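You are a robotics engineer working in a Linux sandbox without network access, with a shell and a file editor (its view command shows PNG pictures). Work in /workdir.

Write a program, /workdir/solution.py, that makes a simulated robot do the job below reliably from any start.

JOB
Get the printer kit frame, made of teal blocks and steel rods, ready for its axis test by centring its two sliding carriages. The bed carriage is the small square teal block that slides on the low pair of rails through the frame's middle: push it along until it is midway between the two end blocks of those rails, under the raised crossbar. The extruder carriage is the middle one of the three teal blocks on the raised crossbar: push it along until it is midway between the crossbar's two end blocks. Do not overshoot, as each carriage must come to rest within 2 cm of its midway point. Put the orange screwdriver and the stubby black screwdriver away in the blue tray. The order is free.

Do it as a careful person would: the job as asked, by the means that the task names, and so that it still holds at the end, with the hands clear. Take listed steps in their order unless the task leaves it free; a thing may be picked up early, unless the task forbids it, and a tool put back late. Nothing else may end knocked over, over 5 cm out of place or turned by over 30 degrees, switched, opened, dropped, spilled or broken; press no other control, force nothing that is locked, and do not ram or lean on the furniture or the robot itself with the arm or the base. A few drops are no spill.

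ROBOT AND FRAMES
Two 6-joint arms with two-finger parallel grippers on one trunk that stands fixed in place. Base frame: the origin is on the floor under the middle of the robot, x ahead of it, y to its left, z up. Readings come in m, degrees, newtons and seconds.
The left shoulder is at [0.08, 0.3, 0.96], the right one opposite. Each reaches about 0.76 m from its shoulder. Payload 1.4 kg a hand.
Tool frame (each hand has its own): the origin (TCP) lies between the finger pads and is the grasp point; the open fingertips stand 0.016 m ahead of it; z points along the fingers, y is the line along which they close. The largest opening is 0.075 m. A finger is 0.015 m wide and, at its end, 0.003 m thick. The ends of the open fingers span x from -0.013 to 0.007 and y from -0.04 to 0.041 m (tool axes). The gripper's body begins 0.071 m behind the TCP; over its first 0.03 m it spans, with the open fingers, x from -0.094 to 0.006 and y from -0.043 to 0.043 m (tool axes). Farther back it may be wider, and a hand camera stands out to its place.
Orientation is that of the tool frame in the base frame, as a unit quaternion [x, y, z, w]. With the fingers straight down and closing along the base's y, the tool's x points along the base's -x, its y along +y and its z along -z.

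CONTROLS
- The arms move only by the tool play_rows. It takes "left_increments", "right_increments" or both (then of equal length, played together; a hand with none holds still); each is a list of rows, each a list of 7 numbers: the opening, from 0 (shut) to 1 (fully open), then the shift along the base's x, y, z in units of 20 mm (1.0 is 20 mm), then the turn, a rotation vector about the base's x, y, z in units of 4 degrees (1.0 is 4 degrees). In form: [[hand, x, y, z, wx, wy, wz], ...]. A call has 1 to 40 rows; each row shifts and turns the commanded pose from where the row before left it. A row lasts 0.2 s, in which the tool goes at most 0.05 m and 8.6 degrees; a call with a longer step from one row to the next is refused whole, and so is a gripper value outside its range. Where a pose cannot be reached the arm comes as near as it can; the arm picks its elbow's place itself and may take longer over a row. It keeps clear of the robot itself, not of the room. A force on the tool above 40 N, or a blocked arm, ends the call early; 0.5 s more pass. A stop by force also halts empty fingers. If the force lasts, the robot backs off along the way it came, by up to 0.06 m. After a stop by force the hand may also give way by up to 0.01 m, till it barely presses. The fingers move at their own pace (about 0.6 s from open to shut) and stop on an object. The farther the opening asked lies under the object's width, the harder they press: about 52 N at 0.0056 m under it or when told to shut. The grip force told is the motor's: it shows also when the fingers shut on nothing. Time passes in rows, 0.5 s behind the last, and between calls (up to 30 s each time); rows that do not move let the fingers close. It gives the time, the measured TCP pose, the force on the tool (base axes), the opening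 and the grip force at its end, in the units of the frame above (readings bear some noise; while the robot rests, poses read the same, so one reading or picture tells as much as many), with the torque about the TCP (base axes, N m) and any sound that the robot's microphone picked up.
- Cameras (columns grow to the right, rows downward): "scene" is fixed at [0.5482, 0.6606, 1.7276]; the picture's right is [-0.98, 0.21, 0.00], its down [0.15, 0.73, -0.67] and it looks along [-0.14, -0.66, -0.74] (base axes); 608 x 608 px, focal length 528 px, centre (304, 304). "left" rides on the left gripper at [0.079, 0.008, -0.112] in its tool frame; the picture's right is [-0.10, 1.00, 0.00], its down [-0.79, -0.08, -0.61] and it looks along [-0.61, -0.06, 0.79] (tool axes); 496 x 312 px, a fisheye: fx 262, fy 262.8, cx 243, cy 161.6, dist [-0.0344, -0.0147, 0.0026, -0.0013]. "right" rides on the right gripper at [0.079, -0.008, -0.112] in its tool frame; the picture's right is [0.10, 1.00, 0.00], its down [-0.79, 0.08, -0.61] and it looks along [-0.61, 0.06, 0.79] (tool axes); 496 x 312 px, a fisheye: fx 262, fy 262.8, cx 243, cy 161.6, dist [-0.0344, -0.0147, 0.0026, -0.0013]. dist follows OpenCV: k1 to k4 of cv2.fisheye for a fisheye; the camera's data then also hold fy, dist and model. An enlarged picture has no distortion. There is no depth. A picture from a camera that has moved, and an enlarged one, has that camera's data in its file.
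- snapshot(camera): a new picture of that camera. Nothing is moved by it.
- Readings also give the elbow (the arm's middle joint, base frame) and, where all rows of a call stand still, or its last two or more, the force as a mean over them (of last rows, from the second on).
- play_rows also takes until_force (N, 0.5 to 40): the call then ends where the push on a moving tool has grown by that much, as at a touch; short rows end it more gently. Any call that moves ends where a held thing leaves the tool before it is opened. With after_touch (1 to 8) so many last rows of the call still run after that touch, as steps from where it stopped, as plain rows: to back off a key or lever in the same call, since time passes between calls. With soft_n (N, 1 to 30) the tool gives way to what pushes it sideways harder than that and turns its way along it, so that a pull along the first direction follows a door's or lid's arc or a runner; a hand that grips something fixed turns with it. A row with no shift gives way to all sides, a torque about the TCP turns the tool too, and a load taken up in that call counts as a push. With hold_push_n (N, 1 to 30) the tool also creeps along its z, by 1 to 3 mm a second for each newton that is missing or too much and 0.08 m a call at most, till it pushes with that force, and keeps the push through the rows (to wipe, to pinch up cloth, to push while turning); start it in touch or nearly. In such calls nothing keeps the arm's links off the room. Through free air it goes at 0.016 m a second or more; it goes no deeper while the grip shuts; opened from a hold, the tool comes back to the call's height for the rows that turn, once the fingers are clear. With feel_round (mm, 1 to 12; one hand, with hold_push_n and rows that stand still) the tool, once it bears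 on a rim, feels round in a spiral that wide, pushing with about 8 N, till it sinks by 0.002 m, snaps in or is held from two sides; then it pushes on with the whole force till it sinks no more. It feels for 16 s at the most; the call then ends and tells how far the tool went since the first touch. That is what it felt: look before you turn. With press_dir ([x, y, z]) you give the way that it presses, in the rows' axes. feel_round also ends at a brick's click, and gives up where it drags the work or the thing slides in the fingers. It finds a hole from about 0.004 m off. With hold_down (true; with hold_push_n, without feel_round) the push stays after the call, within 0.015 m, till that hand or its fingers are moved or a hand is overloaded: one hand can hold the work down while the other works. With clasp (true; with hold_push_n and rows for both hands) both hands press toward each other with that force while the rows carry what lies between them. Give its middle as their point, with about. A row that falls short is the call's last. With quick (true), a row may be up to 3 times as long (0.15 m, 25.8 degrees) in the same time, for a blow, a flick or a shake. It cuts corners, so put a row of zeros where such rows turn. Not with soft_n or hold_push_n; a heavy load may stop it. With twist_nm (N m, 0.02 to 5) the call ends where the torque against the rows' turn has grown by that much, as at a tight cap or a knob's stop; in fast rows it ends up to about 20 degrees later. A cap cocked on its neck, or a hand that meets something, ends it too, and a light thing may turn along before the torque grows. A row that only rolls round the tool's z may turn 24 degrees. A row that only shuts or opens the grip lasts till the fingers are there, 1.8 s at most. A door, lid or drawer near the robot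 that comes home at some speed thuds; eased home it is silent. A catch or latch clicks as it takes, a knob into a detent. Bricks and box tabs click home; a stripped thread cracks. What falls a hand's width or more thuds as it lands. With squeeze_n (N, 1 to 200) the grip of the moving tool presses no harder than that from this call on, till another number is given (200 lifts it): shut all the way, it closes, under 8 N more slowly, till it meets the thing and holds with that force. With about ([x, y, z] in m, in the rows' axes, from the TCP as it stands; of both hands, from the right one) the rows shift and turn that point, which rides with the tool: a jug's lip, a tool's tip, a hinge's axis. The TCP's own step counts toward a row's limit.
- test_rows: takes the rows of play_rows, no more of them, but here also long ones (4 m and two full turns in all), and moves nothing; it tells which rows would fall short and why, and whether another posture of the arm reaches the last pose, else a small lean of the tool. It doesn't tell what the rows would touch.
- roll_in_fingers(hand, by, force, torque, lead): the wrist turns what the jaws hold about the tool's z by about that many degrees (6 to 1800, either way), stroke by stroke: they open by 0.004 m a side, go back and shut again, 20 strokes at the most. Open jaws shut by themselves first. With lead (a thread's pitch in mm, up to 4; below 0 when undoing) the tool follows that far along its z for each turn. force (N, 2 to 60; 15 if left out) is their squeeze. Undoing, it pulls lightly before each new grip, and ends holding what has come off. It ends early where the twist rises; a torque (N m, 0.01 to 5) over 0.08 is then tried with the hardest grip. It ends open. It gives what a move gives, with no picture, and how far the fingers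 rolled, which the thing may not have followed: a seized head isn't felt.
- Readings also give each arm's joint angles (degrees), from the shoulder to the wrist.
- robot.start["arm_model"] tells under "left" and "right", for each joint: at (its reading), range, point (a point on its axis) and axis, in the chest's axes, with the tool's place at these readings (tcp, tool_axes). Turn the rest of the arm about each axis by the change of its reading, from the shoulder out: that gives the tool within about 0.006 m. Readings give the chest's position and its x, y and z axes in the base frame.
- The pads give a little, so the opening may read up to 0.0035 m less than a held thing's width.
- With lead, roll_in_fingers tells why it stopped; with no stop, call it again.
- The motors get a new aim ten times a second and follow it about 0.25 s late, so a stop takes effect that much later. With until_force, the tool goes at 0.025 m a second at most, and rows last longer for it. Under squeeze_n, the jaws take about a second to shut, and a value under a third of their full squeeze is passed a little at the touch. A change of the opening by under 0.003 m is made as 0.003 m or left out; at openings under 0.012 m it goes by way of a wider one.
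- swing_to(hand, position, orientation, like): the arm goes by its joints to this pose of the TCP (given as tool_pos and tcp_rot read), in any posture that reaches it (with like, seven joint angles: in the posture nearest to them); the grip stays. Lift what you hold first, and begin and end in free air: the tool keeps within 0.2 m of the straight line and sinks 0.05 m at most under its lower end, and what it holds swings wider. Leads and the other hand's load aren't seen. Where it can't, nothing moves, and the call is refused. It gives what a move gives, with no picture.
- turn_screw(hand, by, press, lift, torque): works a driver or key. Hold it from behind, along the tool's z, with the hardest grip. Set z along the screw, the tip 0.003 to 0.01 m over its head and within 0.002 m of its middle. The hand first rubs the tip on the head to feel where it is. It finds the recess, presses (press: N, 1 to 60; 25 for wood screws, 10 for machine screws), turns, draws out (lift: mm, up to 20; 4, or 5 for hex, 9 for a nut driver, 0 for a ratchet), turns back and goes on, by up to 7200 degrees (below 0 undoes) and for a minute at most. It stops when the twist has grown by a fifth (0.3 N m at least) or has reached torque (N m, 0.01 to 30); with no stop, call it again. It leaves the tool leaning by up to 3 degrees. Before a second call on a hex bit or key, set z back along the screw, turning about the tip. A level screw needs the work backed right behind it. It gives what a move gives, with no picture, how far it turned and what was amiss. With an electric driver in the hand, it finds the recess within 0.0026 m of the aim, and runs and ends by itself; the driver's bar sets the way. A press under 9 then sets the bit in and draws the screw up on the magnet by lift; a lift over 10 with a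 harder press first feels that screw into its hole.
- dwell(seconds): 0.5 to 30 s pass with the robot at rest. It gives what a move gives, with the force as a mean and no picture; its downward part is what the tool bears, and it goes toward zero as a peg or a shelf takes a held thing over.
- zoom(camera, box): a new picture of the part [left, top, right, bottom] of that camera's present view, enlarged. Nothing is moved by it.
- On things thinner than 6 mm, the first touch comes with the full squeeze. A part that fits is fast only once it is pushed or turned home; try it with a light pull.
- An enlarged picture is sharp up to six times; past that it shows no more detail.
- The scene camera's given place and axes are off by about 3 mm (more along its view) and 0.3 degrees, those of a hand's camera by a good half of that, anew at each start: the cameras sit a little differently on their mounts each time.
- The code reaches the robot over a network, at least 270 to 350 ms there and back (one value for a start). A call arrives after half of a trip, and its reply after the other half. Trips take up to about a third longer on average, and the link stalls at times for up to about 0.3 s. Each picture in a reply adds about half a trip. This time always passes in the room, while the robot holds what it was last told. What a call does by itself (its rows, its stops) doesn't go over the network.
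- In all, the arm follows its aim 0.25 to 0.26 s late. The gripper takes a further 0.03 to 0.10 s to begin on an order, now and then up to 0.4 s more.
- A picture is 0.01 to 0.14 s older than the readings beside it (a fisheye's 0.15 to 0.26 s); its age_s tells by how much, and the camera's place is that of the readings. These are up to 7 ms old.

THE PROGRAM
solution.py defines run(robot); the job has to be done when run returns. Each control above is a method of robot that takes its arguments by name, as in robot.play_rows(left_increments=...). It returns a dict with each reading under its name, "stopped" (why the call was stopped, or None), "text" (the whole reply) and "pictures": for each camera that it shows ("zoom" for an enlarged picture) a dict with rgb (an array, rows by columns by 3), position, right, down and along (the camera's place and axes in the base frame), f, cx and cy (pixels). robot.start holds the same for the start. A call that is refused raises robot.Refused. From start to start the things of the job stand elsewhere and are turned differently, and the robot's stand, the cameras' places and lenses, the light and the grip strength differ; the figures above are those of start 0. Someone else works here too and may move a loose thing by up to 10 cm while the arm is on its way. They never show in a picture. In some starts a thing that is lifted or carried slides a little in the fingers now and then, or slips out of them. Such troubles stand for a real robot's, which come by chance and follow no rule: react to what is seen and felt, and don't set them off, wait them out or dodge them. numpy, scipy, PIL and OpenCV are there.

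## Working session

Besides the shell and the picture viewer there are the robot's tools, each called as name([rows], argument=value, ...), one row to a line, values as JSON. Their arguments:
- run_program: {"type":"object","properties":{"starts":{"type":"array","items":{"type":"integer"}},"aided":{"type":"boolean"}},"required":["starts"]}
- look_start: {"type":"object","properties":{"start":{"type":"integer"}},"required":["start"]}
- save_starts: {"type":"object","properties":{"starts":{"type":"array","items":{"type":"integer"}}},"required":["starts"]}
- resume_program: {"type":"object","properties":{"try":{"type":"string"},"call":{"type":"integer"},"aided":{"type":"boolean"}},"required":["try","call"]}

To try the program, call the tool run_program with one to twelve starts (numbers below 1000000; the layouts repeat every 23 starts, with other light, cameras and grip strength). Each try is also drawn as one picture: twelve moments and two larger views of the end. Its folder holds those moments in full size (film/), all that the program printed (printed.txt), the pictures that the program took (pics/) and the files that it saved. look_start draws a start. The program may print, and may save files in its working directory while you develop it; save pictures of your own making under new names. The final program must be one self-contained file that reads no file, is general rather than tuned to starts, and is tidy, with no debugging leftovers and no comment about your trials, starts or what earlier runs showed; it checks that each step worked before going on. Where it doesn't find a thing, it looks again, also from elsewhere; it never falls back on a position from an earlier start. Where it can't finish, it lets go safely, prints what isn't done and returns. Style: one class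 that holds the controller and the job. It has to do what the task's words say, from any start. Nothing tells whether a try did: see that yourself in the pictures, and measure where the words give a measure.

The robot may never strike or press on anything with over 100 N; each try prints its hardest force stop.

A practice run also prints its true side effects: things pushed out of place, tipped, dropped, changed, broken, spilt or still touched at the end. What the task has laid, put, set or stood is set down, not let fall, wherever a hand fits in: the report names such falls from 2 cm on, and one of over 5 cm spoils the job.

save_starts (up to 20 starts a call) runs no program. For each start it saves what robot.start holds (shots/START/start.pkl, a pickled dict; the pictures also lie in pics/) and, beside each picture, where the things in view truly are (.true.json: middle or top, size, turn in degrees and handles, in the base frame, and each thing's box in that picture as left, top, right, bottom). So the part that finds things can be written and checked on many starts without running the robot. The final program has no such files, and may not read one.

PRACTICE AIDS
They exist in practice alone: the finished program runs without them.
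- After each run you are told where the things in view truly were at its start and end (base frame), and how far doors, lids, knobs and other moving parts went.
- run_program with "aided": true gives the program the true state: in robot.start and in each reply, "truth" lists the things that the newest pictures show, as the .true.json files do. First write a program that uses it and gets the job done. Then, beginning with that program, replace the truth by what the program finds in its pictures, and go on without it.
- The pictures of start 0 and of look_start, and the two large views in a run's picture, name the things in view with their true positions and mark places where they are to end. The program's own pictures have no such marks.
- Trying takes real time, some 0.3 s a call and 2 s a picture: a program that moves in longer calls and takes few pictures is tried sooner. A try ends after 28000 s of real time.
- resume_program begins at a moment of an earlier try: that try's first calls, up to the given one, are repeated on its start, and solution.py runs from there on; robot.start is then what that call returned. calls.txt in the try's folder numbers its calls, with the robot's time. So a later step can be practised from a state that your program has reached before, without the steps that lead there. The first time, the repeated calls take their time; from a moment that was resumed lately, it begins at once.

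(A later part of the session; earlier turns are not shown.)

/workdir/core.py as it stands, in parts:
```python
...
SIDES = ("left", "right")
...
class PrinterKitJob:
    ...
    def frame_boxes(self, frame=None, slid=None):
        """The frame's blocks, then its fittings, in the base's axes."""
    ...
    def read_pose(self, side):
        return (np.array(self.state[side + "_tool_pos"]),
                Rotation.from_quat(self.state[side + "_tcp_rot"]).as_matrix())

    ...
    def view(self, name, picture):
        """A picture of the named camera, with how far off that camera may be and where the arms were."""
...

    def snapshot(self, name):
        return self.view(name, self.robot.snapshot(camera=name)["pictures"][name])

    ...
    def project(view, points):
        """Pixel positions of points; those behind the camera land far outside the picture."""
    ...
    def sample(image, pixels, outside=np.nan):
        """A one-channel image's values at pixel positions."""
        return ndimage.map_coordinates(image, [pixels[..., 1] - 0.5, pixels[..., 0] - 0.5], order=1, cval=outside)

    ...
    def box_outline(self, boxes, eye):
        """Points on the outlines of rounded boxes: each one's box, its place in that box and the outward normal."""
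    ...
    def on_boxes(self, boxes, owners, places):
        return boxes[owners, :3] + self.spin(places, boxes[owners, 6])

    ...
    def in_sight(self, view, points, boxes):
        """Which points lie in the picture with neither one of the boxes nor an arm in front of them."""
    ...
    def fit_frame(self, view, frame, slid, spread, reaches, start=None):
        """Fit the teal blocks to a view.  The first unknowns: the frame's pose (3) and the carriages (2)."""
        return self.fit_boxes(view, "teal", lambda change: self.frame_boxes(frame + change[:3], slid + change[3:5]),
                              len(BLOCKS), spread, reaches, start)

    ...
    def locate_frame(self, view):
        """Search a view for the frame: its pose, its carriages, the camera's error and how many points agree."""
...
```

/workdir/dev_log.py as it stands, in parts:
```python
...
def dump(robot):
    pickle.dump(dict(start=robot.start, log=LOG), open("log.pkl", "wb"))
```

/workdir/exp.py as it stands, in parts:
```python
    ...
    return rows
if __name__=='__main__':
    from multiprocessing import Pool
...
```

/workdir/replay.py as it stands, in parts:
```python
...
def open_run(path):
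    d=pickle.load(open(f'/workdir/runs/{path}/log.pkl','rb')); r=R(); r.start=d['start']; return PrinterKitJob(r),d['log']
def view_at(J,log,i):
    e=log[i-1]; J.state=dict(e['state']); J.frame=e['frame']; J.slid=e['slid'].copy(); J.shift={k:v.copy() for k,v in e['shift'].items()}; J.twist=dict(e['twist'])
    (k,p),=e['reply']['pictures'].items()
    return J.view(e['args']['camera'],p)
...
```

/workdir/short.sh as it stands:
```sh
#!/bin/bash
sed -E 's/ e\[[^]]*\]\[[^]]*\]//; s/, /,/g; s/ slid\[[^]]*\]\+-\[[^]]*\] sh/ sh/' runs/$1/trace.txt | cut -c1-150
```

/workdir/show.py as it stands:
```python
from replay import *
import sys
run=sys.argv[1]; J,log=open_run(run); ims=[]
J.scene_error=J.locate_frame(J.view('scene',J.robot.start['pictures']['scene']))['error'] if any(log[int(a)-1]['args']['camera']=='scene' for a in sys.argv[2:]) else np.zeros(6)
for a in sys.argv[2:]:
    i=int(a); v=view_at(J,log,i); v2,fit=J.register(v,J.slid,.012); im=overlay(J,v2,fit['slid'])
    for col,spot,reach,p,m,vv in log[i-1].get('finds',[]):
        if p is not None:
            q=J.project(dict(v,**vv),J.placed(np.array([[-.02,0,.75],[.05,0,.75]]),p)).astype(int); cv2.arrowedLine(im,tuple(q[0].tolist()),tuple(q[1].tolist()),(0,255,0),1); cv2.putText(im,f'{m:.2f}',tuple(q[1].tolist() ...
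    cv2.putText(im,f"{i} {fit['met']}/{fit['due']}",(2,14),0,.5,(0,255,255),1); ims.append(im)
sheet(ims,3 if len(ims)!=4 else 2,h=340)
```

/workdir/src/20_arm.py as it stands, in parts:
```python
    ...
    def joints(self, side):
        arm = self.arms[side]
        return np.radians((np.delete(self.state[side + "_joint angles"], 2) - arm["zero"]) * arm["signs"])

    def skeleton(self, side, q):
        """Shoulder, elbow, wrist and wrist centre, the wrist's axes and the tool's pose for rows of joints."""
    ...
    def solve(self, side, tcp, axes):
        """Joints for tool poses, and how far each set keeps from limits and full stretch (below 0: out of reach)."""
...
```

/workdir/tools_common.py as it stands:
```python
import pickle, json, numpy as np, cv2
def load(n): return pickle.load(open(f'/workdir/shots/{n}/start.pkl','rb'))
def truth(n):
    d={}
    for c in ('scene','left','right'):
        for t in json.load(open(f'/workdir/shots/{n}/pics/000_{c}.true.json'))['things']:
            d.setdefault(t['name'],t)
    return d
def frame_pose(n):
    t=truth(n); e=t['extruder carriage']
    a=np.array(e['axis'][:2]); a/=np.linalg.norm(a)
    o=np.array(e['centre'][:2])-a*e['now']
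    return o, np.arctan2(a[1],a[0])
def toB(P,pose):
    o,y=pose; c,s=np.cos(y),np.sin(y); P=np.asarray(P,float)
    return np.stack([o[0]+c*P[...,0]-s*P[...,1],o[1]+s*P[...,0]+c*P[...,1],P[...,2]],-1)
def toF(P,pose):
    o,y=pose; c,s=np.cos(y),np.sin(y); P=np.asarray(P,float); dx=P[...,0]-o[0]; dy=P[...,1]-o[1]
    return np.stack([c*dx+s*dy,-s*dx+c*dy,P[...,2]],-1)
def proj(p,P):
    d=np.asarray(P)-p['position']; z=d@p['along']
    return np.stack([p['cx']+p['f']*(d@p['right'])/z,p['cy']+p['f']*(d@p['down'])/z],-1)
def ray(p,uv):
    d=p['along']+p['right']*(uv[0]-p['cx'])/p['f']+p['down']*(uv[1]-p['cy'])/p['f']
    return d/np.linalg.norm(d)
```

```bash
cd /workdir; ./short.sh 012_start37 | sed -n '/PUT_AWAY/,$p' | head -120
```

```text
 74 PUT_AWAY orange screwdriver t 154
 74 SEARCH blue tray t 154
 76 tray s [350,-200] [316,-154,20] 0.96 [-0.0,0.0,0.0] [0,0,0]
 76 SEARCH orange screwdriver t 154
 78 tool s orange [350,-260] 0.14 None 0.0
 79 tool s orange [590,-240] 0.14 [705,-380,90] 0.3
 80 tool s orange [270,-480] 0.14 [326,-462,62] 0.24
 81 tool s orange [350,-40] 0.14 None 0.0
 82 tool s orange [330,-600] 0.14 [442,-529,277] 0.43
 83 tool s orange [170,-260] 0.14 None 0.0
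 84 travel r [192,-670,853] t 164
 85 sight r 20/167 sd[5,4,5] sh[10,12,-16] tw[-2.8,3.0,-8.1]
 85 tool r orange [230,-660] 0.14 [320,-681,156] 0.19
 86 travel r [299,-395,906] t 171
 87 sight r 35/110 sd[3,2,6] sh[10,12,-16] tw[-2.8,3.0,-8.1]
 87 tool r orange [230,-420] 0.14 [295,-401,274] 0.8
 87 GRASP orange screwdriver right [-0.31  0.29 -0.9 ] -1.0 [1,-4,14] 8 0.48 [ 0.31 -0.29  0.9 ] stopover None cpu 1.8
 88 grip r 0.48 36 0.0
 89 travel r [274,-419,818] t 181
 90 sight r 62/144 sd[3,2,4] sh[6,13,-25] tw[-2.0,4.4,-3.9]
 90 tool r orange [295,-401] 0.02 [275,-418,89] 0.51
 90 tool r orange [295,-401] 0.14 [275,-418,89] 0.51
 90 UNFINISHED it kept being found elsewhere
 90 GRASP orange screwdriver right [-0.16 -0.21 -0.97] 1.0 [5,2,11] 8 0.48 [0.16 0.21 0.97] stopover None cpu 2.2
 91 grip r 0.48 36 0.0
 92 travel r [261,-405,815] t 188
 93 sight r 58/133 sd[2,1,4] sh[6,14,-31] tw[-0.2,4.9,-2.8]
 93 tool r orange [275,-418] 0.02 [283,-405,269] 0.77
 93 UNFINISHED it kept being found elsewhere
 93 GRASP orange screwdriver right [-0.16  0.21 -0.97] -1.0 [-1,-2,12] 8 0.48 [ 0.16 -0.21  0.97] stopover None cpu 1.7
 94 grip r 0.48 36 0.1
 95 travel r [267,-412,819] t 194
 96 sight r 49/140 sd[2,1,4] sh[6,14,-31] tw[-0.2,4.9,-2.8]
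 96 tool r orange [283,-405] 0.02 [279,-411,271] 0.72
 97   glide r [-2,-8,-1] off [0,4,0] z 817 F [0,3,0] 
 98   glide r [0,-4,0] off [1,-2,-2] z 816 F [4,-3,0] 
 99 sight r 58/141 sd[2,1,3] sh[4,21,-27] tw[-0.6,4.9,-2.8]
 99 tool r orange [279,-411] 0.02 [281,-409,271] 0.79
100   glide r [8,3,-33] off [-2,-5,7] z 794 F [-8,6,4] 
101   glide r [2,5,-7] off [-5,-1,-1] z 786 F [-12,5,5] 
102 sight r 43/106 sd[2,1,4] sh[5,19,-24] tw[-0.6,4.8,-2.4]
102 tool r orange [281,-409] 0.02 [279,-408,270] 0.75
103   glide r [8,9,-24] off [-3,0,-3] z 762 F [-10,0,4] 
104   glide r [3,0,3] off [-1,-1,-4] z 761 F [-8,-1,1] 
105   touch r [6,-5,-8] z 754 F [-9,-1,5] 2.8 
106 grip r 0.27 20 0.1
107   touch r [2,-2,-2] z 747 F [-5,3,6] 1.9 
108 grip r 0.0 12 50.3
109   glide r [-22,-13,70] off [19,17,-65] z 753 F [0,1,2] stopped in row 3 (right hand): the force on the tool passed its limit at 40 N (the readings
109 UNFINISHED the right hand was stopped (stopped in row 3 (right hand): the force on the tool passed its limit at 40 N (the readings are from after 
109 UNFINISHED it would not stay in the fingers
110 grip r 0.32 24 0.1
111   glide r [-12,-9,58] off [-3,4,-4] z 807 F [0,1,-2] 
111 SEARCH orange screwdriver t 217
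112 UNFINISHED the right arm was stopped on its way (stopped in row 4 (right hand): the arm was blocked; the commanded pose is now the measured one)
112 PUT_AWAY stubby black screwdriver t 218
112 SEARCH blue tray t 218
113 travel r [67,-537,920] t 222
115 tray s [316,-154] [316,-154,20] 0.96 [-0.0,0.0,-0.0] [0,0,0]
115 SEARCH stubby black screwdriver t 222
117 tool s dark [350,-260] 0.14 [328,-358,23] 0.41
118 tool s dark [590,-240] 0.14 [706,-330,268] 0.58
119 tool s dark [270,-480] 0.14 [298,-565,212] 0.57
120 tool s dark [350,-40] 0.14 [293,-105,195] 0.49
121 tool s dark [330,-600] 0.14 [298,-565,212] 0.58
122 tool s dark [170,-260] 0.14 [206,-126,14] 0.38
123 travel r [229,-572,856] t 239
124 sight r 92/185 sd[1,1,3] sh[6,25,-27] tw[-2.8,2.6,-2.0]
124 tool r dark [270,-560] 0.14 [260,-582,276] 0.68
124 GRASP stubby black screwdriver right [ 0.    0.1  -0.99] -1.0 [-3,-1,5] 13 0.6 [0. 0. 1.] stopover None cpu 2.5
125 grip r 0.6 45 0.1
126 travel r [261,-578,818] t 249
127 sight r 28/61 sd[6,3,6] sh[9,26,-26] tw[-2.3,2.7,-3.0]
127 tool r dark [260,-582] 0.02 [274,-570,276] 0.58
127 tool r dark [260,-582] 0.14 [274,-570,276] 0.58
128   glide r [10,10,-1] off [1,0,-4] z 814 F [-1,-2,-1] 
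129   glide r [-1,0,4] off [0,0,-2] z 816 F [2,-3,-1] 
130 sight r 22/49 sd[7,3,6] sh[9,26,-26] tw[-2.3,2.7,-3.0]
130 tool r dark [274,-570] 0.02 [282,-566,270] 0.61
130 tool r dark [274,-570] 0.14 [282,-566,270] 0.61
131   glide r [7,4,-30] off [0,-2,9] z 795 F [0,-1,1] 
132   glide r [0,2,-9] off [-2,2,-2] z 783 F [-2,5,2] 
133 sight r 5/44 sd[7,4,8] sh[9,26,-26] tw[-2.3,2.7,-3.0]
133 tool r dark [282,-566] 0.02 [283,-561,264] 0.46
133 tool r dark [282,-566] 0.14 [176,-694,249] 0.5
133 SEARCH stubby black screwdriver t 258
134 travel r [73,-535,921] t 263
136 tool s dark [282,-566] 0.02 [299,-564,211] 0.56
136 tool s dark [270,-540] 0.14 [299,-563,212] 0.56
136 UNFINISHED it kept being found elsewhere
136 GRASP stubby black screwdriver right [-0.31  0.29 -0.9 ] -1.0 [8,-3,10] 12 0.59 [ 0.31 -0.29  0.9 ] stopover None cpu 2.0
137 grip r 0.59 45 0.0
138 travel r [262,-560,820] t 271
139 sight r 12/69 sd[4,3,6] sh[9,26,-26] tw[-2.3,2.7,-3.0]
139 tool r dark [299,-564] 0.02 [277,-581,270] 0.62
139 tool r dark [299,-564] 0.14 [277,-581,270] 0.62
139 UNFINISHED it kept being found elsewhere
139 GRASP stubby black screwdriver right [ 0.    0.21 -0.98] -1.0 [-3,-1,7] 13 0.6 [0. 0. 1.] stopover None cpu 2.1
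140 grip r 0.6 45 0.0
141 travel r [276,-575,818] t 279
142 sight r 27/57 sd[6,2,6] sh[10,25,-26] tw[-1.8,2.8,-3.1]
142 tool r dark [277,-581] 0.02 [278,-571,275] 0.56
142 tool r dark [277,-581] 0.14 [277,-570,276] 0.56
143   glide r [-1,8,1] off [0,1,-6] z 813 F [0,-2,0] 
144   glide r [0,-1,6] off [1,0,1] z 820 F [0,1,0] 
145 sight r 25/50 sd[5,2,5] sh[12,24,-27] tw[-1.3,3.1,-3.0]
145 tool r dark [278,-571] 0.02 [279,-571,275] 0.55
145 tool r dark [278,-571] 0.14 [199,-701,69] 0.57
146   glide r [-2,0,-32] off [1,-3,8] z 796 F [0,0,1] 
147   glide r [-1,3,-8] off [-2,2,-3] z 785 F [-2,2,1] 
148 sight r 18/47 sd[7,3,6] sh[12,24,-27] tw[-1.3,3.1,-3.0]
148 tool r dark [279,-571] 0.02 [274,-584,80] 0.54
148 tool r dark [279,-571] 0.14 [274,-584,80] 0.54
148 UNFINISHED it kept being found elsewhere
148 GRASP stubby black screwdriver right [ 0.   -0.21 -0.98] 1.0 [3,1,7] 13 0.6 [0. 0. 1.] stopover None cpu 2.9
149 grip r 0.6 45 0.0
150 travel r [270,-578,810] t 295
151 sight r 26/33 sd[3,2,6] sh[21,25,-27] tw[-0.5,3.4,-3.0]
151 tool r dark [274,-584] 0.02 [286,-571,275] 0.63
151 tool r dark [274,-584] 0.14 [286,-571,275] 0.63
```

View /workdir/runs/012_start37/film.png

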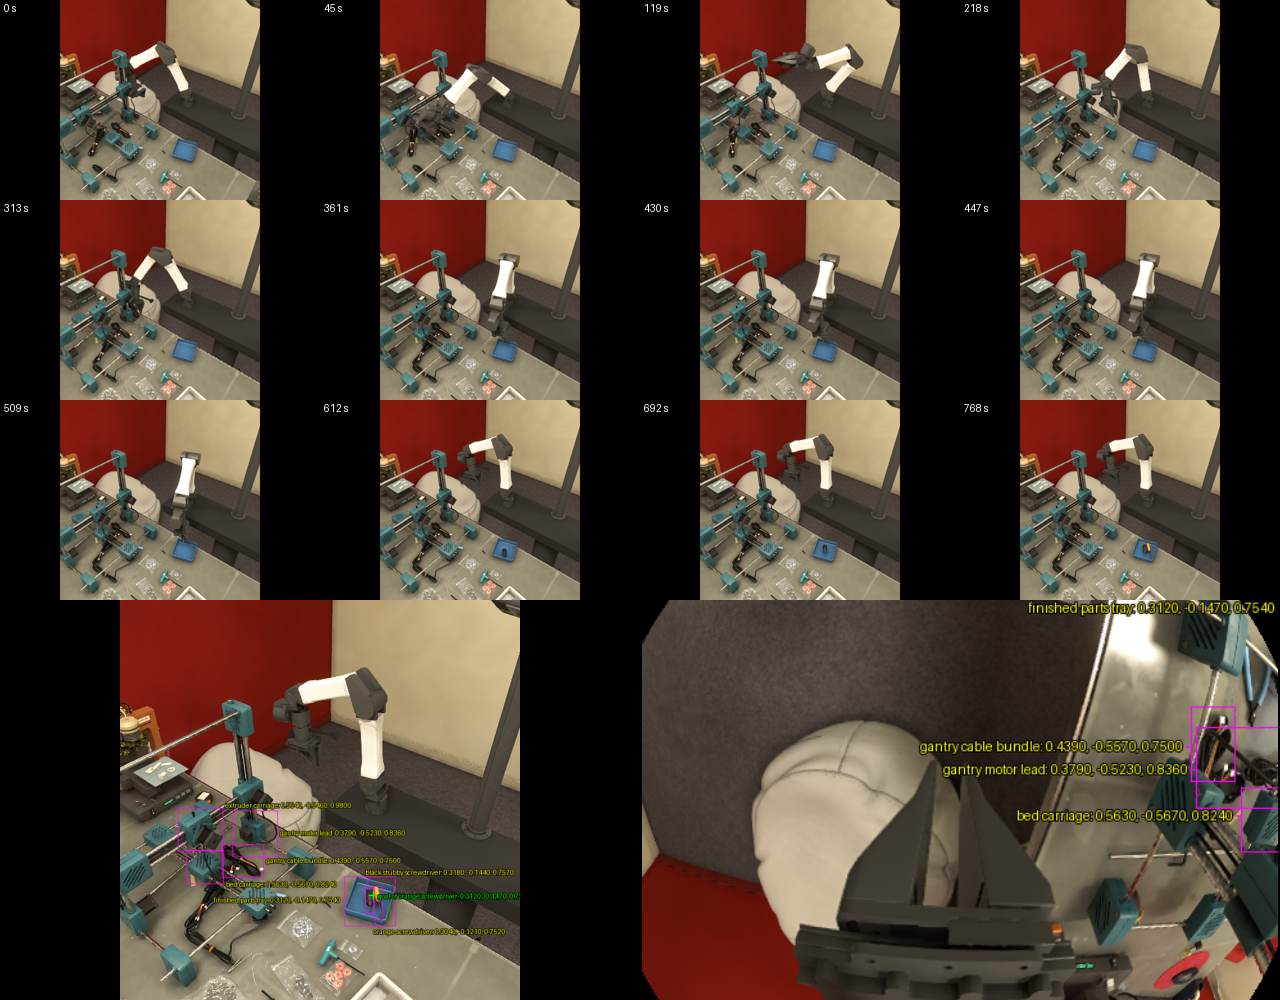

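```bash
cd /workdir; sed -n '1,/PUT_AWAY/p' runs/012_start37/trace.txt | sed 's/, /,/g' | cut -c1-190; python - <<'E'
from replay import *
J,log=open_run('012_start37')
v=J.view('scene',J.robot.start['pictures']['scene']); f=J.locate_frame(v); print({k:np.round(x,4) for k,x in f.items()})
E
cat replay.py
```

```text
  2 travel l [62,561,949] t 6
  3 travel r [61,-560,948] t 10
  4 gauge s 0 True [75,89] -> [75,89] 147/151 e[-0.0,0.0,0.0][0,0,0] sd[2,2,2] slid[75,89]+-[1.2,1.2]
  4 PUSH 0 right [0.017 0.032 0.813 0.939]
  5 grip r 0.0 0 37.8
  6 travel r [532,-407,912] t 22
  7 sight r 197/235 e[-1.0,7.6,2.5][-1,9,-12] sd[1,1,1] slid[76,89]+-[1.8,4.0] sh[-1,9,-12] tw[3.3,3.9,-6.3]
  8   glide r [9,-20,-26] off [3,0,4] z 877 F [1,0,1] 
  9   glide r [-3,0,-4] off [-1,-1,-3] z 871 F [1,0,1] 
 10   glide r [1,1,3] off [-1,-1,-3] z 870 F [-1,1,0] 
 11 sight r 148/186 e[0.4,0.1,-0.3][1,2,-3] sd[1,1,1] slid[75,89]+-[2.0,4.0] sh[0,11,-15] tw[3.4,4.2,-5.9]
 12   glide r [8,-11,-27] off [1,1,6] z 847 F [-1,0,2] 
 13   glide r [-1,-1,-6] off [2,0,4] z 845 F [-2,3,2] 
 14   glide r [-2,0,-4] off [2,0,3] z 844 F [-4,2,4] 
 15   glide r [3,-49,0] off [4,12,2] z 846 F [-3,4,4] 
 16 gauge s 0 True [52,89] -> [53,89] 114/120 e[0.0,0.0,0.0][0,0,0] sd[2,2,2] slid[53,90]+-[1.5,1.2]
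 17   glide r [2,-29,0] off [2,5,-3] z 842 F [-4,4,3] 
 18 gauge s 0 True [29,89] -> [31,89] 104/114 e[0.0,0.0,0.0][0,0,0] sd[2,2,2] slid[31,90]+-[1.7,1.3]
 19   glide r [1,-17,0] off [-1,1,0] z 843 F [-4,5,2] 
 20 gauge s 0 True [15,89] -> [17,89] 97/111 e[0.0,0.0,0.0][0,0,0] sd[2,2,2] slid[17,90]+-[1.8,1.3]
 21   glide r [1,-10,0] off [0,-1,0] z 843 F [-5,5,2] 
 22 gauge s 0 True [6,89] -> [5,89] 93/108 e[-0.0,0.0,0.0][0,0,0] sd[2,2,2] slid[5,90]+-[2.1,1.3]
 23   glide r [0,-5,0] off [0,-1,0] z 843 F [0,4,2] 
 24 gauge s 0 True [-1,89] -> [0,89] 92/108 e[-0.0,0.0,0.0][0,0,0] sd[2,2,2] slid[0,90]+-[2.1,1.3]
 25   glide r [-2,30,0] off [3,-24,0] z 843 F [2,-2,2] 
 26   glide r [-18,44,66] off [-15,6,-22] z 887 F [-2,-1,-4] 
 27   glide r [15,-6,22] off [-2,2,-3] z 906 F [-1,-1,-3] 
 28 travel r [63,-547,947] t 58
 29 gauge s 0 True [0,89] -> [-1,89] 137/151 e[-0.0,0.0,-0.0][0,0,0] sd[2,2,2] slid[-1,89]+-[1.4,1.2]
 30 gauge s 1 True [-1,89] -> [-1,89] 156/179 e[-0.0,0.0,-0.0][0,0,0] sd[2,2,2] slid[-1,89]+-[1.4,1.1]
 30 PUSH 1 right [0.032 0.047 0.307 0.791]
 31 grip r 0.0 0 37.9
 33 travel r [669,-437,1021] t 72
 34 sight r 54/174 e[3.0,1.5,1.3][0,10,-13] sd[5,4,3] slid[-1,89]+-[4.0,4.0] sh[0,11,-15] tw[3.4,4.2,-5.9]
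 35   glide r [21,-27,1] off [1,1,0] z 1022 F [-12,0,0] 
 36 sight r 46/133 e[2.2,2.1,1.5][-4,12,-10] sd[3,4,3] slid[-1,89]+-[4.0,4.0] sh[0,11,-15] tw[3.4,4.2,-5.9]
 37   glide r [21,-28,5] off [-2,0,3] z 1030 F [-13,1,1] 
 38   glide r [2,0,-3] off [1,-1,0] z 1027 F [-16,2,0] 
 39   glide r [-57,0,0] off [10,4,-19] z 1008 F [9,-1,-2] 
 40 gauge s 1 True [-1,57] -> [-1,74] 122/140 e[-0.0,-0.0,-0.0][0,-1,0] sd[2,2,2] slid[-1,74]+-[12.0,1.2]
 41   glide r [-38,0,0] off [1,2,0] z 1008 F [9,-1,0] 
 42 gauge s 1 True [-1,32] -> [-1,39] 121/144 e[-0.0,-0.0,-0.0][0,-1,0] sd[2,2,2] slid[-1,39]+-[11.7,1.5]
 43   glide r [-18,0,0] off [1,0,0] z 1008 F [8,-1,0] 
 44 gauge s 1 True [-1,15] -> [-1,22] 122/143 e[-0.0,-0.0,-0.0][0,-1,0] sd[2,2,2] slid[-2,22]+-[3.7,1.5]
 45   glide r [-10,0,0] off [-1,0,0] z 1007 F [7,-1,0] 
 46 gauge s 1 True [-1,4] -> [-1,12] 127/151 e[-0.0,-0.0,-0.1][0,-1,0] sd[2,2,2] slid[-1,12]+-[2.4,1.4]
 47   glide r [-4,0,0] off [0,0,0] z 1008 F [8,1,0] 
 48 gauge s 1 True [-1,0] -> [-1,8] 128/153 e[-0.0,-0.0,-0.1][0,-1,0] sd[2,2,2] slid[-1,8]+-[2.2,1.3]
 49   glide r [30,0,0] off [-10,-4,21] z 1028 F [-6,0,1] 
 50   glide r [-32,59,-30] off [3,-4,-14] z 984 F [2,-1,-3] 
 51   glide r [-3,4,14] off [-1,0,-1] z 996 F [5,0,-2] 
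 53 travel r [59,-546,943] t 107
 54 gauge s 1 True [-1,8] -> [-1,8] 158/178 e[-0.0,-0.0,-0.0][0,0,0] sd[2,2,2] slid[-1,8]+-[1.5,1.3]
 54 PUSH 1 right [0.031 0.045 0.358 0.869]
 55 grip r 0.0 0 37.3
 57 travel r [596,-436,1052] t 125
 58 sight r 168/200 e[4.0,3.6,2.3][6,-1,1] sd[1,1,1] slid[-1,7]+-[1.6,3.0] sh[7,10,-14] tw[-1.7,2.2,-8.1]
 59   glide r [11,-29,-19] off [3,0,-9] z 1026 F [5,1,1] 
 60   glide r [-3,0,9] off [1,0,-3] z 1032 F [13,1,2] 
 61   glide r [-1,0,3] off [1,0,-1] z 1033 F [7,0,0] 
 62 sight r 142/163 e[0.8,0.9,-0.6][4,1,-2] sd[1,1,1] slid[0,8]+-[1.9,2.4] sh[10,12,-16] tw[-2.8,3.0,-8.1]
 63   glide r [12,-29,-11] off [-6,0,14] z 1034 F [-5,2,1] 
 64   glide r [6,0,-14] off [0,0,-2] z 1018 F [-9,1,-2] 
 65   glide r [0,0,2] off [1,0,2] z 1022 F [-8,0,-2] 
 66   glide r [-13,0,0] off [4,1,-14] z 1008 F [8,0,0] 
 67   glide r [-10,0,0] off [7,1,1] z 1009 F [10,-1,0] 
 68   glide r [-10,0,0] off [1,0,0] z 1009 F [10,-1,-2] 
 69 gauge s 1 True [-1,2] -> [-1,-1] 122/143 e[-0.0,-0.0,-0.1][0,-1,0] sd[2,2,2] slid[-1,-1]+-[2.7,1.3]
 70   glide r [20,0,0] off [-8,-2,14] z 1024 F [-9,1,0] 
 71   glide r [-24,57,14] off [3,-3,-13] z 1024 F [-4,-2,-2] 
 72   glide r [-3,3,13] off [0,0,1] z 1039 F [9,1,2] 
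 73 travel r [69,-550,943] t 154
 74 gauge s 1 True [-1,-1] -> [-1,-2] 155/175 e[-0.0,-0.0,-0.1][0,-1,0] sd[2,2,2] slid[-1,-2]+-[1.4,1.3]
 74 PUT_AWAY orange screwdriver t 154
{'frame': array([ 0.557, -0.55 ,  0.006]), 'slid': array([0.075, 0.089]), 'error': array([0.   , 0.001, 0.   , 0.   , 0.   , 0.001]), 'left': array([0.004, 0.004, 0.004, 0.001, 0.001, 0.002, 0.002, 0.004, 0.003, 0.003, 0.002]), 'met': np.int64(313), 'due': np.int64(338), 'score': np.float64(211.6)}
import sys,time
from tools_common import *
from core import *
np.set_printoptions(suppress=True,precision=3,linewidth=170)
class R: pass
def open_run(path):
    d=pickle.load(open(f'/workdir/runs/{path}/log.pkl','rb')); r=R(); r.start=d['start']; return PrinterKitJob(r),d['log']
def view_at(J,log,i):
    e=log[i-1]; J.state=dict(e['state']); J.frame=e['frame']; J.slid=e['slid'].copy(); J.shift={k:v.copy() for k,v in e['shift'].items()}; J.twist=dict(e['twist'])
    (k,p),=e['reply']['pictures'].items()
    return J.view(e['args']['camera'],p)
def bgr(v,g=.75): return np.ascontiguousarray((255*(v['rgb'][...,::-1]/255)**g).astype(np.uint8))
def dots(im,q,c=(0,0,255),r=1):
    for u in q:
        if np.abs(u).max()<5000: cv2.circle(im,(int(u[0]),int(u[1])),r,c,-1)
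def overlay(J,v,slid=None):
    im=bgr(v); b=J.frame_boxes(slid=slid); o,p,n=J.box_outline(b[:14],v['eye']); P=J.on_boxes(b,o,p); k=J.in_sight(v,J.on_boxes(b,o,p+.003*n),b)
    dots(im,J.project(v,P[k])); return im
def sheet(ims,cols,path='/tmp/a.png',h=312):
    ims=[cv2.resize(i,(int(i.shape[1]*h/i.shape[0]),h),interpolation=cv2.INTER_AREA) for i in ims]
    rows=[np.hstack(ims[i:i+cols]) for i in range(0,len(ims),cols)]; w=max(r.shape[1] for r in rows)
    cv2.imwrite(path,np.vstack([np.pad(r,((0,0),(0,w-r.shape[1]),(0,0))) for r in rows]))
```

```bash
cd /workdir; python show.py 012_start37 34 85 87 90 96 102 117 124 133
```

```text
(no output)
```

View /tmp/a.png

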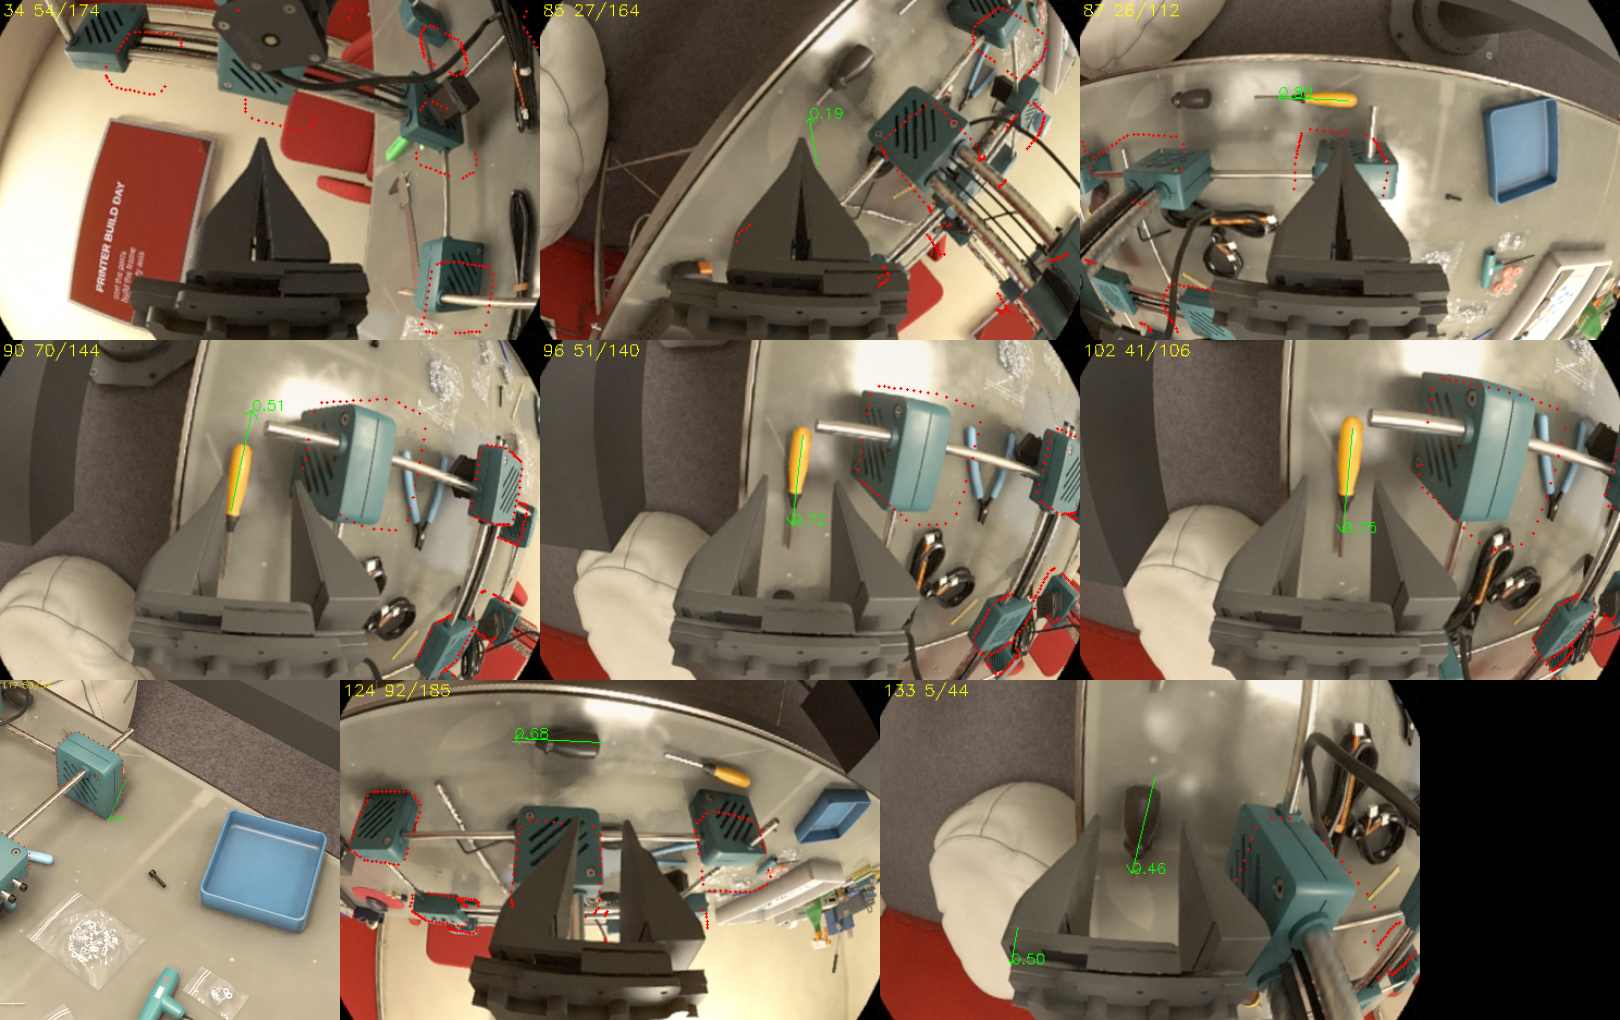

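```bash
cd /workdir; cat > gold.py <<'E'
# gold registrations of logged hand pictures by a wide search
from replay import *
import glob,os
rng=np.random.default_rng(0)
def rough(J,view,n=2500):
    boxes=J.frame_boxes(); o,p,nn=J.box_outline(boxes[:14],view['eye'])
    out=[]
    ins,ous=(J.on_boxes(boxes,o,p+k*nn) for k in (-.008,.008)); seen=J.in_sight(view,ous,boxes)
    if seen.sum()<8: return []
    idx=np.flatnonzero(seen)[::2]; ins,ous=ins[idx],ous[idx]
    def score(X):
        Rm=Rotation.from_rotvec(X[:,:3]).as_matrix()
        a,b=(J.sample(view['teal'],J.project(view,view['pivot']+(P[None]-view['pivot']-X[:,None,3:])@Rm),0) for P in (ins,ous))
        return (a-b).mean(1)
    sp=np.repeat([.06,.012],3); X=rng.normal(size=(n,6))*sp; s=score(X)-.004*((X/sp)**2).sum(1)
    for k in (.4,.25,.15):
        top=X[np.argsort(-s)[:30]]; X=np.vstack([top,np.repeat(top,25,0)+rng.normal(size=(750,6))*sp*k]); s=score(X)-.004*((X/sp)**2).sum(1)
    return X[np.argsort(-s)[:2]]
def gold(J,view):
    best=None; view=dict(view,spread=np.repeat([.07,.015],3))
    for x in rough(J,view):
        u,left,met,due=J.fit_frame(view,J.frame,J.slid,np.r_[np.full(3,1e-5),.004,.004],(.014,.01,.006,.004,.003),np.r_[np.zeros(5),x])
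        if best is None or met-.3*due>best['score']: best=dict(error=u[5:],left=left[5:],met=met,due=due,score=met-.3*due)
    return best
if __name__=='__main__':
  for run in sys.argv[1:]:
    J,log=open_run(run); rows=[]
    for i,e in enumerate(log,1):
        if e['call']=='snapshot' and e['args']['camera']!='scene' and e['frame'] is not None:
            if run=='012_start37' and i>108: break
            side=e['args']['camera']; view_at(J,log,i); J.shift={s:np.zeros(3) for s in SIDES}; J.twist={s:np.eye(3) for s in SIDES}
            v=J.view(side,e['reply']['pictures'][side]); g=gold(J,v)
            if g: rows.append(dict(g,i=i,side=side,q=J.joints(side),read=J.read_pose(side),prev=[(np.array(x['state'][side+'_joint angles'])) for x in log[max(0,i-4):i]]))
    pickle.dump(rows,open(f'/tmp/gold_{run}.pkl','wb'))
    if len(sys.argv)==2:
        for r in rows: print(r['i'],r['side'][0],r['met'],r['due'],np.degrees(r['error'][:3]).round(1),(r['error'][3:]*1000).round(),np.degrees(r['q']).round())
E
time python gold.py 012_start37
(python gold.py 010_start24 010_start34 010_start39 010_start44 011_start24 011_start34 011_start43 & python gold.py 012_start25 012_start29 012_start30 012_start32 012_start33 012_start42 012_start45 011_start42; wait)
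```

```text
7 r 195 235 [-0.9  7.8  2.6] [ -0.   9. -12.] [-6. 28. 91. 29. 29. 38.]
11 r 148 186 [-0.6  7.7  2.3] [  0.  11. -15.] [-9. 29. 99. 14. 26. 39.]
34 r 116 147 [-1.6  8.7 -0.6] [ 24.  10. -23.] [  1.  57.  71. -50.  53. -99.]
36 r 84 119 [-1.3  8.8 -0.4] [ 23.   9. -25.] [ -2.  57.  68. -42.  45. -90.]
58 r 174 199 [-2.2  8.8  1.4] [  9.   8. -11.] [  1.  41.  57.  35.  54. -54.]
62 r 143 163 [-1.8  8.9  0.8] [ 10.  12. -16.] [ -3.  40.  63.  22.  49. -52.]
85 r 80 151 [6.  1.1 2.9] [22. 22. -2.] [-80.  46.  69.  71. -25. -31.]
87 r 69 108 [1.7 5.8 3.2] [3. 3. 9.] [-20.  15. 103.  71.   4. -15.]
90 r 105 152 [5.  3.6 3.5] [12. 17.  6.] [-54.  18. 127.  42. -25.  28.]
93 r 101 154 [3.1 6.1 2.8] [ 4. 18. -5.] [-40.  -8. 146.  27.  -1.  51.]
96 r 102 151 [2.9 4.9 3.4] [10. 19.  2.] [-49.   5. 133.  39. -14.  42.]
99 r 94 140 [4.3 5.1 3.4] [ 8. 20.  1.] [-49.   5. 134.  38. -12.  43.]
102 r 70 114 [4.4 4.8 2.8] [ 7. 18.  2.] [-48.  10. 137.  28. -11.  45.]
real	0m4.052s
user	0m4.042s
sys	0m0.204s
```

```bash
cd /workdir; cat > jfit.py <<'E'
from replay import *
import glob
def jac(J,side,q):
    Q=np.vstack([q,q+np.eye(6)*1e-4]); p=J.skeleton(side,Q)
    return np.c_[Rotation.from_matrix(p['axes'][1:]@p['axes'][0].T).as_rotvec(),p['tcp'][1:]-p['tcp'][0]].T/1e-4
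D={}
for f in sorted(glob.glob('/tmp/gold_*.pkl')):
    run=f[10:-4]; rows=pickle.load(open(f,'rb')); J,_=open_run(run)
    for side in SIDES:
        R_=[r for r in rows if r['side']==side and r['met']>max(40,.55*r['due'])]
        if len(R_)<4: continue
        for r in R_: r['J']=jac(J,side,r['q']); r['sk']=J.skeleton(side,r['q'][None]); r['arm']=J.arms[side]
        D[run,side]=R_
pickle.dump(D,open('/tmp/D.pkl','wb'))
for (run,side),R_ in D.items():
    A=np.vstack([np.c_[r['J'],np.r_[np.zeros((3,3)),np.eye(3)]]/np.hypot(r['left'],np.repeat([.008,.002],3))[:,None] for r in R_]); b=np.concatenate([r['error']/np.hypot(r['left'],np.repeat([.008,.002],3)) for r in R_])
    pr=np.diag(1/np.r_[np.full(6,.05),np.full(3,.004)]); x=np.linalg.lstsq(np.vstack([A,pr]),np.r_[b,np.zeros(9)],rcond=None)[0]
    E=np.array([r['error'] for r in R_]); res=E-np.array([r['J']@x[:6]+np.r_[0,0,0,x[6:]] for r in R_])
    f=lambda e:'%.1f %4.1f'%(np.degrees(np.sqrt((e[:,:3]**2).sum(1).mean())),1000*np.sqrt((e[:,3:]**2).sum(1).mean()))
    print(run,side[0],len(R_),'raw',f(E),'const',f(E-E.mean(0)),'joint',f(res),np.degrees(x[:6]).round(1),(x[6:]*1000).round())
E
python jfit.py
```

```text
010_start24 l 6 raw 2.3 10.2 const 0.8  5.2 joint 0.6  2.3 [ 0.5  0.7 -0.7  1.9 -0.  -0.7] [3. 1. 0.]
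010_start24 r 7 raw 2.1  4.8 const 0.7  4.0 joint 0.6  3.6 [ 0.2  0.1  0.3 -0.4  0.   2.2] [ 2. -4. -0.]
010_start34 l 9 raw 2.5  7.8 const 0.8  2.3 joint 0.5  2.6 [-0.4 -0.3  1.  -0.9 -1.5  1.9] [-6.  2.  0.]
010_start34 r 27 raw 4.8 15.5 const 1.2  4.6 joint 0.6  2.7 [ 0.2  1.5 -0.4  2.8 -0.1 -3. ] [ 8. -3.  0.]
010_start39 r 12 raw 1.4  5.2 const 0.9  4.5 joint 0.7  2.9 [ 0.2  0.4 -0.4 -1.1 -0.   0.7] [-3. -1. -0.]
010_start44 r 11 raw 3.5 10.2 const 1.5  6.3 joint 1.1  4.4 [ 0.  -0.1  0.6 -2.6 -0.   2.4] [-14.   2.   2.]
011_start24 l 8 raw 2.4  9.9 const 1.1  4.4 joint 0.5  1.7 [ 0.4  0.8 -0.4  1.6 -0.1 -0.8] [3. 2. 1.]
011_start24 r 8 raw 2.4  4.5 const 0.6  4.0 joint 0.7  3.6 [-0.4 -0.6  1.2 -0.7 -0.5  1.8] [ 2.  1. -1.]
011_start34 l 8 raw 2.5  7.4 const 0.7  2.1 joint 0.6  2.3 [-0.4 -0.6  1.3 -0.9 -1.5  1.9] [-5.  1. -0.]
011_start34 r 5 raw 4.8 14.4 const 0.9  4.0 joint 0.6  3.0 [-0.2  2.3 -1.7  3.5  0.1 -3.3] [ 4. -1.  1.]
011_start42 l 18 raw 3.2 14.8 const 1.5  8.1 joint 1.0  4.5 [ 0.3 -0.1  0.4  2.1  0.8 -1.5] [12.  1. -6.]
011_start42 r 23 raw 1.1  5.0 const 0.5  2.9 joint 0.5  2.8 [ 0.1  0.2  0.6 -1.7  0.1  0.1] [ 1. -5.  1.]
011_start43 l 10 raw 1.8  8.1 const 1.6  6.9 joint 1.3  7.4 [-0.1  0.6 -0.3  0.2  0.1 -1.4] [ 1.  2. -0.]
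012_start25 r 9 raw 4.0  9.6 const 2.2  5.5 joint 1.1  3.8 [ 0.2 -0.6  1.7 -2.2 -0.3 -4.2] [-5. -1. -1.]
012_start29 l 7 raw 3.8 14.8 const 1.6 11.1 joint 1.2  2.7 [-0.4  2.1 -2.2  3.8 -1.1 -0.1] [ 4. -2.  2.]
012_start29 r 8 raw 2.3  7.3 const 0.7  3.5 joint 0.9  3.7 [ 0.8 -0.9  1.4 -1.3  2.1  1.7] [-4. -5. -3.]
012_start30 r 12 raw 3.9  6.8 const 1.8  4.4 joint 0.8  2.4 [-0.6 -0.1 -0.6  1.7 -2.3  2.4] [-1.  1. -6.]
012_start32 r 12 raw 2.2  9.6 const 1.2  6.0 joint 1.1  3.9 [ 0.2  0.4 -0.6 -1.5 -1.1  0.2] [-12.  -5.   2.]
012_start33 l 6 raw 3.1  5.7 const 1.7  2.5 joint 0.5  1.8 [ 0.4  1.  -0.9  0.8  1.6 -2.1] [-2.  3.  0.]
012_start33 r 6 raw 2.1 10.6 const 1.3  6.6 joint 1.6  6.6 [ 0.1  0.8 -0.9 -0.4  1.3  0.8] [-6. -6. -1.]
012_start37 r 12 raw 8.0 22.5 const 3.5 14.1 joint 0.6  4.1 [ 0.7  2.  -2.3  6.9  0.8 -2.6] [17.  4. -0.]
012_start42 l 12 raw 3.5 14.6 const 1.8  6.3 joint 1.0  2.7 [-0.4  0.7 -1.9  3.8  0.7 -1.6] [11.  9. -9.]
012_start42 r 4 raw 1.8  3.5 const 0.7  2.7 joint 0.8  1.1 [-0.2 -0.7  1.4 -2.5 -0.1  1. ] [-2.  0. -1.]
012_start45 l 6 raw 3.6 20.7 const 2.3  8.4 joint 0.5  6.8 [ 0.6 -0.6  2.3 -4.5  2.3  0.6] [-15.  -0.   6.]
012_start45 r 5 raw 1.8  5.7 const 0.9  2.3 joint 0.9  2.1 [ 0.3  0.2  0.3 -0.1  1.  -1.3] [ 1. -2.  0.]
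```

```bash
cd /workdir; cat > jfit2.py <<'E'
import pickle,numpy as np,sys
from scipy.optimize import minimize
np.set_printoptions(suppress=True,precision=2,linewidth=170)
D=pickle.load(open('/tmp/D.pkl','rb'))
Z=np.zeros((3,3)); I=np.eye(3)
def feats(r):
    J=r['J']; A=r['sk']['axes'][0]; W=r['sk']['wrist_axes'][0]
    c,s=np.cos(r['q'][0]),np.sin(r['q'][0]); H=np.array([[c,-s,0],[s,c,0],[0,0,1]])
    F={f'j{i}':J[:,[i]] for i in range(6)}
    F.update(rot=np.r_[J[:3,3:],Z],base=np.r_[Z,I],tool=np.r_[Z,A],wrist=np.r_[Z,W],head=np.r_[Z,H],trot=np.r_[A,Z],brot=np.r_[I,Z])
    # position-cancelling joint offsets at this posture
    Jp=J[3:]; F['null']=J@(np.eye(6)-np.linalg.pinv(Jp)@Jp)
    return F
data=[]
for k,R in D.items():
    # thin repeated postures
    keep=[]
    for r in R:
        if all(np.abs(r['q']-o['q']).max()>.08 for o in keep): keep.append(r)
    Fs=[feats(r) for r in keep]
    data.append(({n:np.vstack([F[n] for F in Fs]) for n in Fs[0]},np.concatenate([r['error'] for r in keep]),np.concatenate([r['left'] for r in keep])))
def nll(x,names):
    s=np.exp(x); t=0
    for F,y,l in data:
        K=np.diag(l**2*s[-3]**2+np.tile(np.repeat(s[-2:],3),len(y)//6)**2)
        for n,v in zip(names,s): K=K+v*v*F[n]@F[n].T
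        L=np.linalg.cholesky(K); z=np.linalg.solve(L,y); t+=.5*z@z+np.log(np.diag(L)).sum()
    return t
JN=[f'j{i}' for i in range(6)]
for names in (['base','trot'],JN+['base'],JN+['head'],JN+['base','tool'],JN+['base','wrist'],JN+['base','rot'],JN+['base','null'],JN+['rot','base','tool','wrist','head','trot','brot','null']):
    r=minimize(nll,np.log([.01]*len(names)+[1,.005,.002]),args=(names,),method='L-BFGS-B',bounds=[(-9,1)]*(len(names)+3))
    print(round(r.fun),dict(zip(names+['k','nr','nt'],(np.exp(r.x)*1000).round(1).tolist())))
E
OMP_NUM_THREADS=1 python jfit2.py
```

```text
-4879 {'base': 5.4, 'trot': 25.8, 'k': 772.8, 'nr': 22.6, 'nt': 3.6}
-5733 {'j0': 6.2, 'j1': 12.2, 'j2': 15.2, 'j3': 43.5, 'j4': 17.9, 'j5': 33.8, 'base': 6.3, 'k': 1130.0, 'nr': 4.9, 'nt': 1.1}
-5536 {'j0': 5.8, 'j1': 7.1, 'j2': 9.2, 'j3': 39.1, 'j4': 17.9, 'j5': 33.7, 'head': 6.3, 'k': 1045.2, 'nr': 5.3, 'nt': 2.6}
-5798 {'j0': 7.9, 'j1': 0.1, 'j2': 6.1, 'j3': 41.5, 'j4': 19.0, 'j5': 33.5, 'base': 6.4, 'tool': 2.1, 'k': 1042.6, 'nr': 5.1, 'nt': 0.7}
-5747 {'j0': 6.2, 'j1': 10.5, 'j2': 12.6, 'j3': 42.1, 'j4': 17.7, 'j5': 33.6, 'base': 6.4, 'wrist': 1.6, 'k': 1063.2, 'nr': 5.2, 'nt': 1.0}
-5736 {'j0': 6.3, 'j1': 10.9, 'j2': 14.0, 'j3': 41.0, 'j4': 13.7, 'j5': 31.9, 'base': 6.2, 'rot': 9.4, 'k': 1132.2, 'nr': 4.9, 'nt': 1.0}
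-5754 {'j0': 5.7, 'j1': 11.4, 'j2': 13.4, 'j3': 42.1, 'j4': 13.0, 'j5': 32.1, 'base': 6.3, 'null': 12.9, 'k': 1151.3, 'nr': 4.0, 'nt': 1.0}
-5841 {'j0': 7.2, 'j1': 1.8, 'j2': 8.1, 'j3': 39.9, 'j4': 13.6, 'j5': 30.3, 'rot': 6.7, 'base': 6.1, 'tool': 2.0, 'wrist': 1.0, 'head': 2.5, 'trot': 3.7, 'brot': 7.0, 'null': 11.5, 'k': 1001.2, 'nr': 3.4, 'nt': 0.5}
```

```bash
cd /workdir; cp -r src /tmp/src_v2; cp core.py /tmp/core_v2.py; grep -n "shift\[\|twist\[\|self.reach(\|self.solve(\|spread\|correct_hand\|\"left\"\]" src/*.py | grep -v '^src/00'
cat > /tmp/sub.py <<'E'
def sub(p,*pairs):
    s=open('/workdir/'+p).read()
    for a,b in pairs:
        assert s.count(a)==1,(p,a,s.count(a))
        s=s.replace(a,b)
    open('/workdir/'+p,'w').write(s)
def between(p,a,b,new):
    s=open('/workdir/'+p).read(); i=s.index(a); j=s.index(b,i+1) if b else len(s)
    open('/workdir/'+p,'w').write(s[:i]+new+s[j:])
E
```

```text
src/30_motion.py:12:        room = self.box_distance(balls + self.shift[side], boxes) - radii
src/30_motion.py:17:        room = np.minimum(room, balls[..., 2] + self.shift[side][2] - radii - floors)
src/30_motion.py:37:        return self.solve(side, tcp - self.shift[side], axes)
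src/30_motion.py:76:        near &= self.solve(side, part["tcp"], part["axes"])[1] > 0.05
src/30_motion.py:106:        return tcp + self.shift[side], axes @ self.twist[side]
src/30_motion.py:138:        axes = self.read_pose(side)[1] if axes is None else axes @ self.twist[side].T
src/30_motion.py:139:        return self.follow(side, [tcp - self.shift[side]], [axes], speed, **options)
src/40_vision.py:20:            middles.append(balls[0, keep] + (0 if own else self.shift[side]))
src/40_vision.py:24:            return self.nudged(dict(view, name=name, pivot=view["eye"], spread=np.repeat([0.004, 0.003], 3)), self.scene_error)
src/40_vision.py:26:        view = dict(view, name=name, pivot=tcp, tool=axes, spread=np.repeat([0.03, 0.008], 3))
src/40_vision.py:27:        return self.nudged(view, np.r_[axes @ Rotation.from_matrix(self.twist[name]).as_rotvec(), self.shift[name]])
src/40_vision.py:120:    def fit_outline(self, image, outline, spread, reaches, start=None):
src/40_vision.py:121:        """Fit unknowns with the given spreads so that an outline meets the edges of the image.
src/40_vision.py:125:        remaining spreads, the number of points that met an edge and the number that should have.
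src/40_vision.py:127:        unknowns = np.zeros(len(spread)) if start is None else np.array(start, float)
src/40_vision.py:128:        left, met, due = np.array(spread, float), 0, 0
src/40_vision.py:139:                               for step in np.eye(len(spread)) * 1e-4], 1)
src/40_vision.py:140:            gaps, change = ((edges - pixels) * across).sum(1), np.zeros(len(spread))
src/40_vision.py:144:                normal = slopes.T @ (slopes * weights[:, None]) + np.diag(1 / np.square(spread))
src/40_vision.py:145:                change = np.linalg.solve(normal, slopes.T @ (weights * gaps) - unknowns / np.square(spread))
src/40_vision.py:162:    def fit_boxes(self, view, colour, arrange, drawn, spread, reaches, start=None):
src/40_vision.py:179:        return self.fit_outline(view[colour], outline, np.r_[spread, view["spread"]], reaches, start)
src/40_vision.py:181:    def fit_frame(self, view, frame, slid, spread, reaches, start=None):
src/40_vision.py:184:                              len(BLOCKS), spread, reaches, start)
src/40_vision.py:221:        spread = [0.03, 0.03, 0.1, 0.02, 0.02]
src/40_vision.py:225:            unknowns, left, met, due = self.fit_frame(view, guess, slid, spread, (0.025, 0.018, 0.012, 0.008, 0.005, 0.004))
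src/40_vision.py:254:    def correct_hand(self, side, error):
src/40_vision.py:257:        self.shift[side] = self.shift[side] + error[3:]
src/40_vision.py:258:        self.twist[side] = axes.T @ Rotation.from_rotvec(error[:3]).as_matrix() @ axes @ self.twist[side]
src/40_vision.py:264:            self.correct_hand(side, fit["error"])
src/40_vision.py:278:            self.correct_hand(view["name"], fit["error"])
src/55_search.py:28:                self.correct_hand(view["name"], error)
src/55_search.py:68:            joints, slack = self.reach(side, eyes - axes @ HAND_EYE, axes)
src/60_push.py:32:            joints, slack = zip(*[self.reach(side, tcp, options) for tcp, _ in stations])
src/60_push.py:80:        reckoned = plan["centred"] - self.shift[side]
src/70_tools.py:65:        joints, slack = zip(*[self.reach(side, tcps + lift * aways, axes) for lift in (0.0, HOVER / 2, HOVER)])
```

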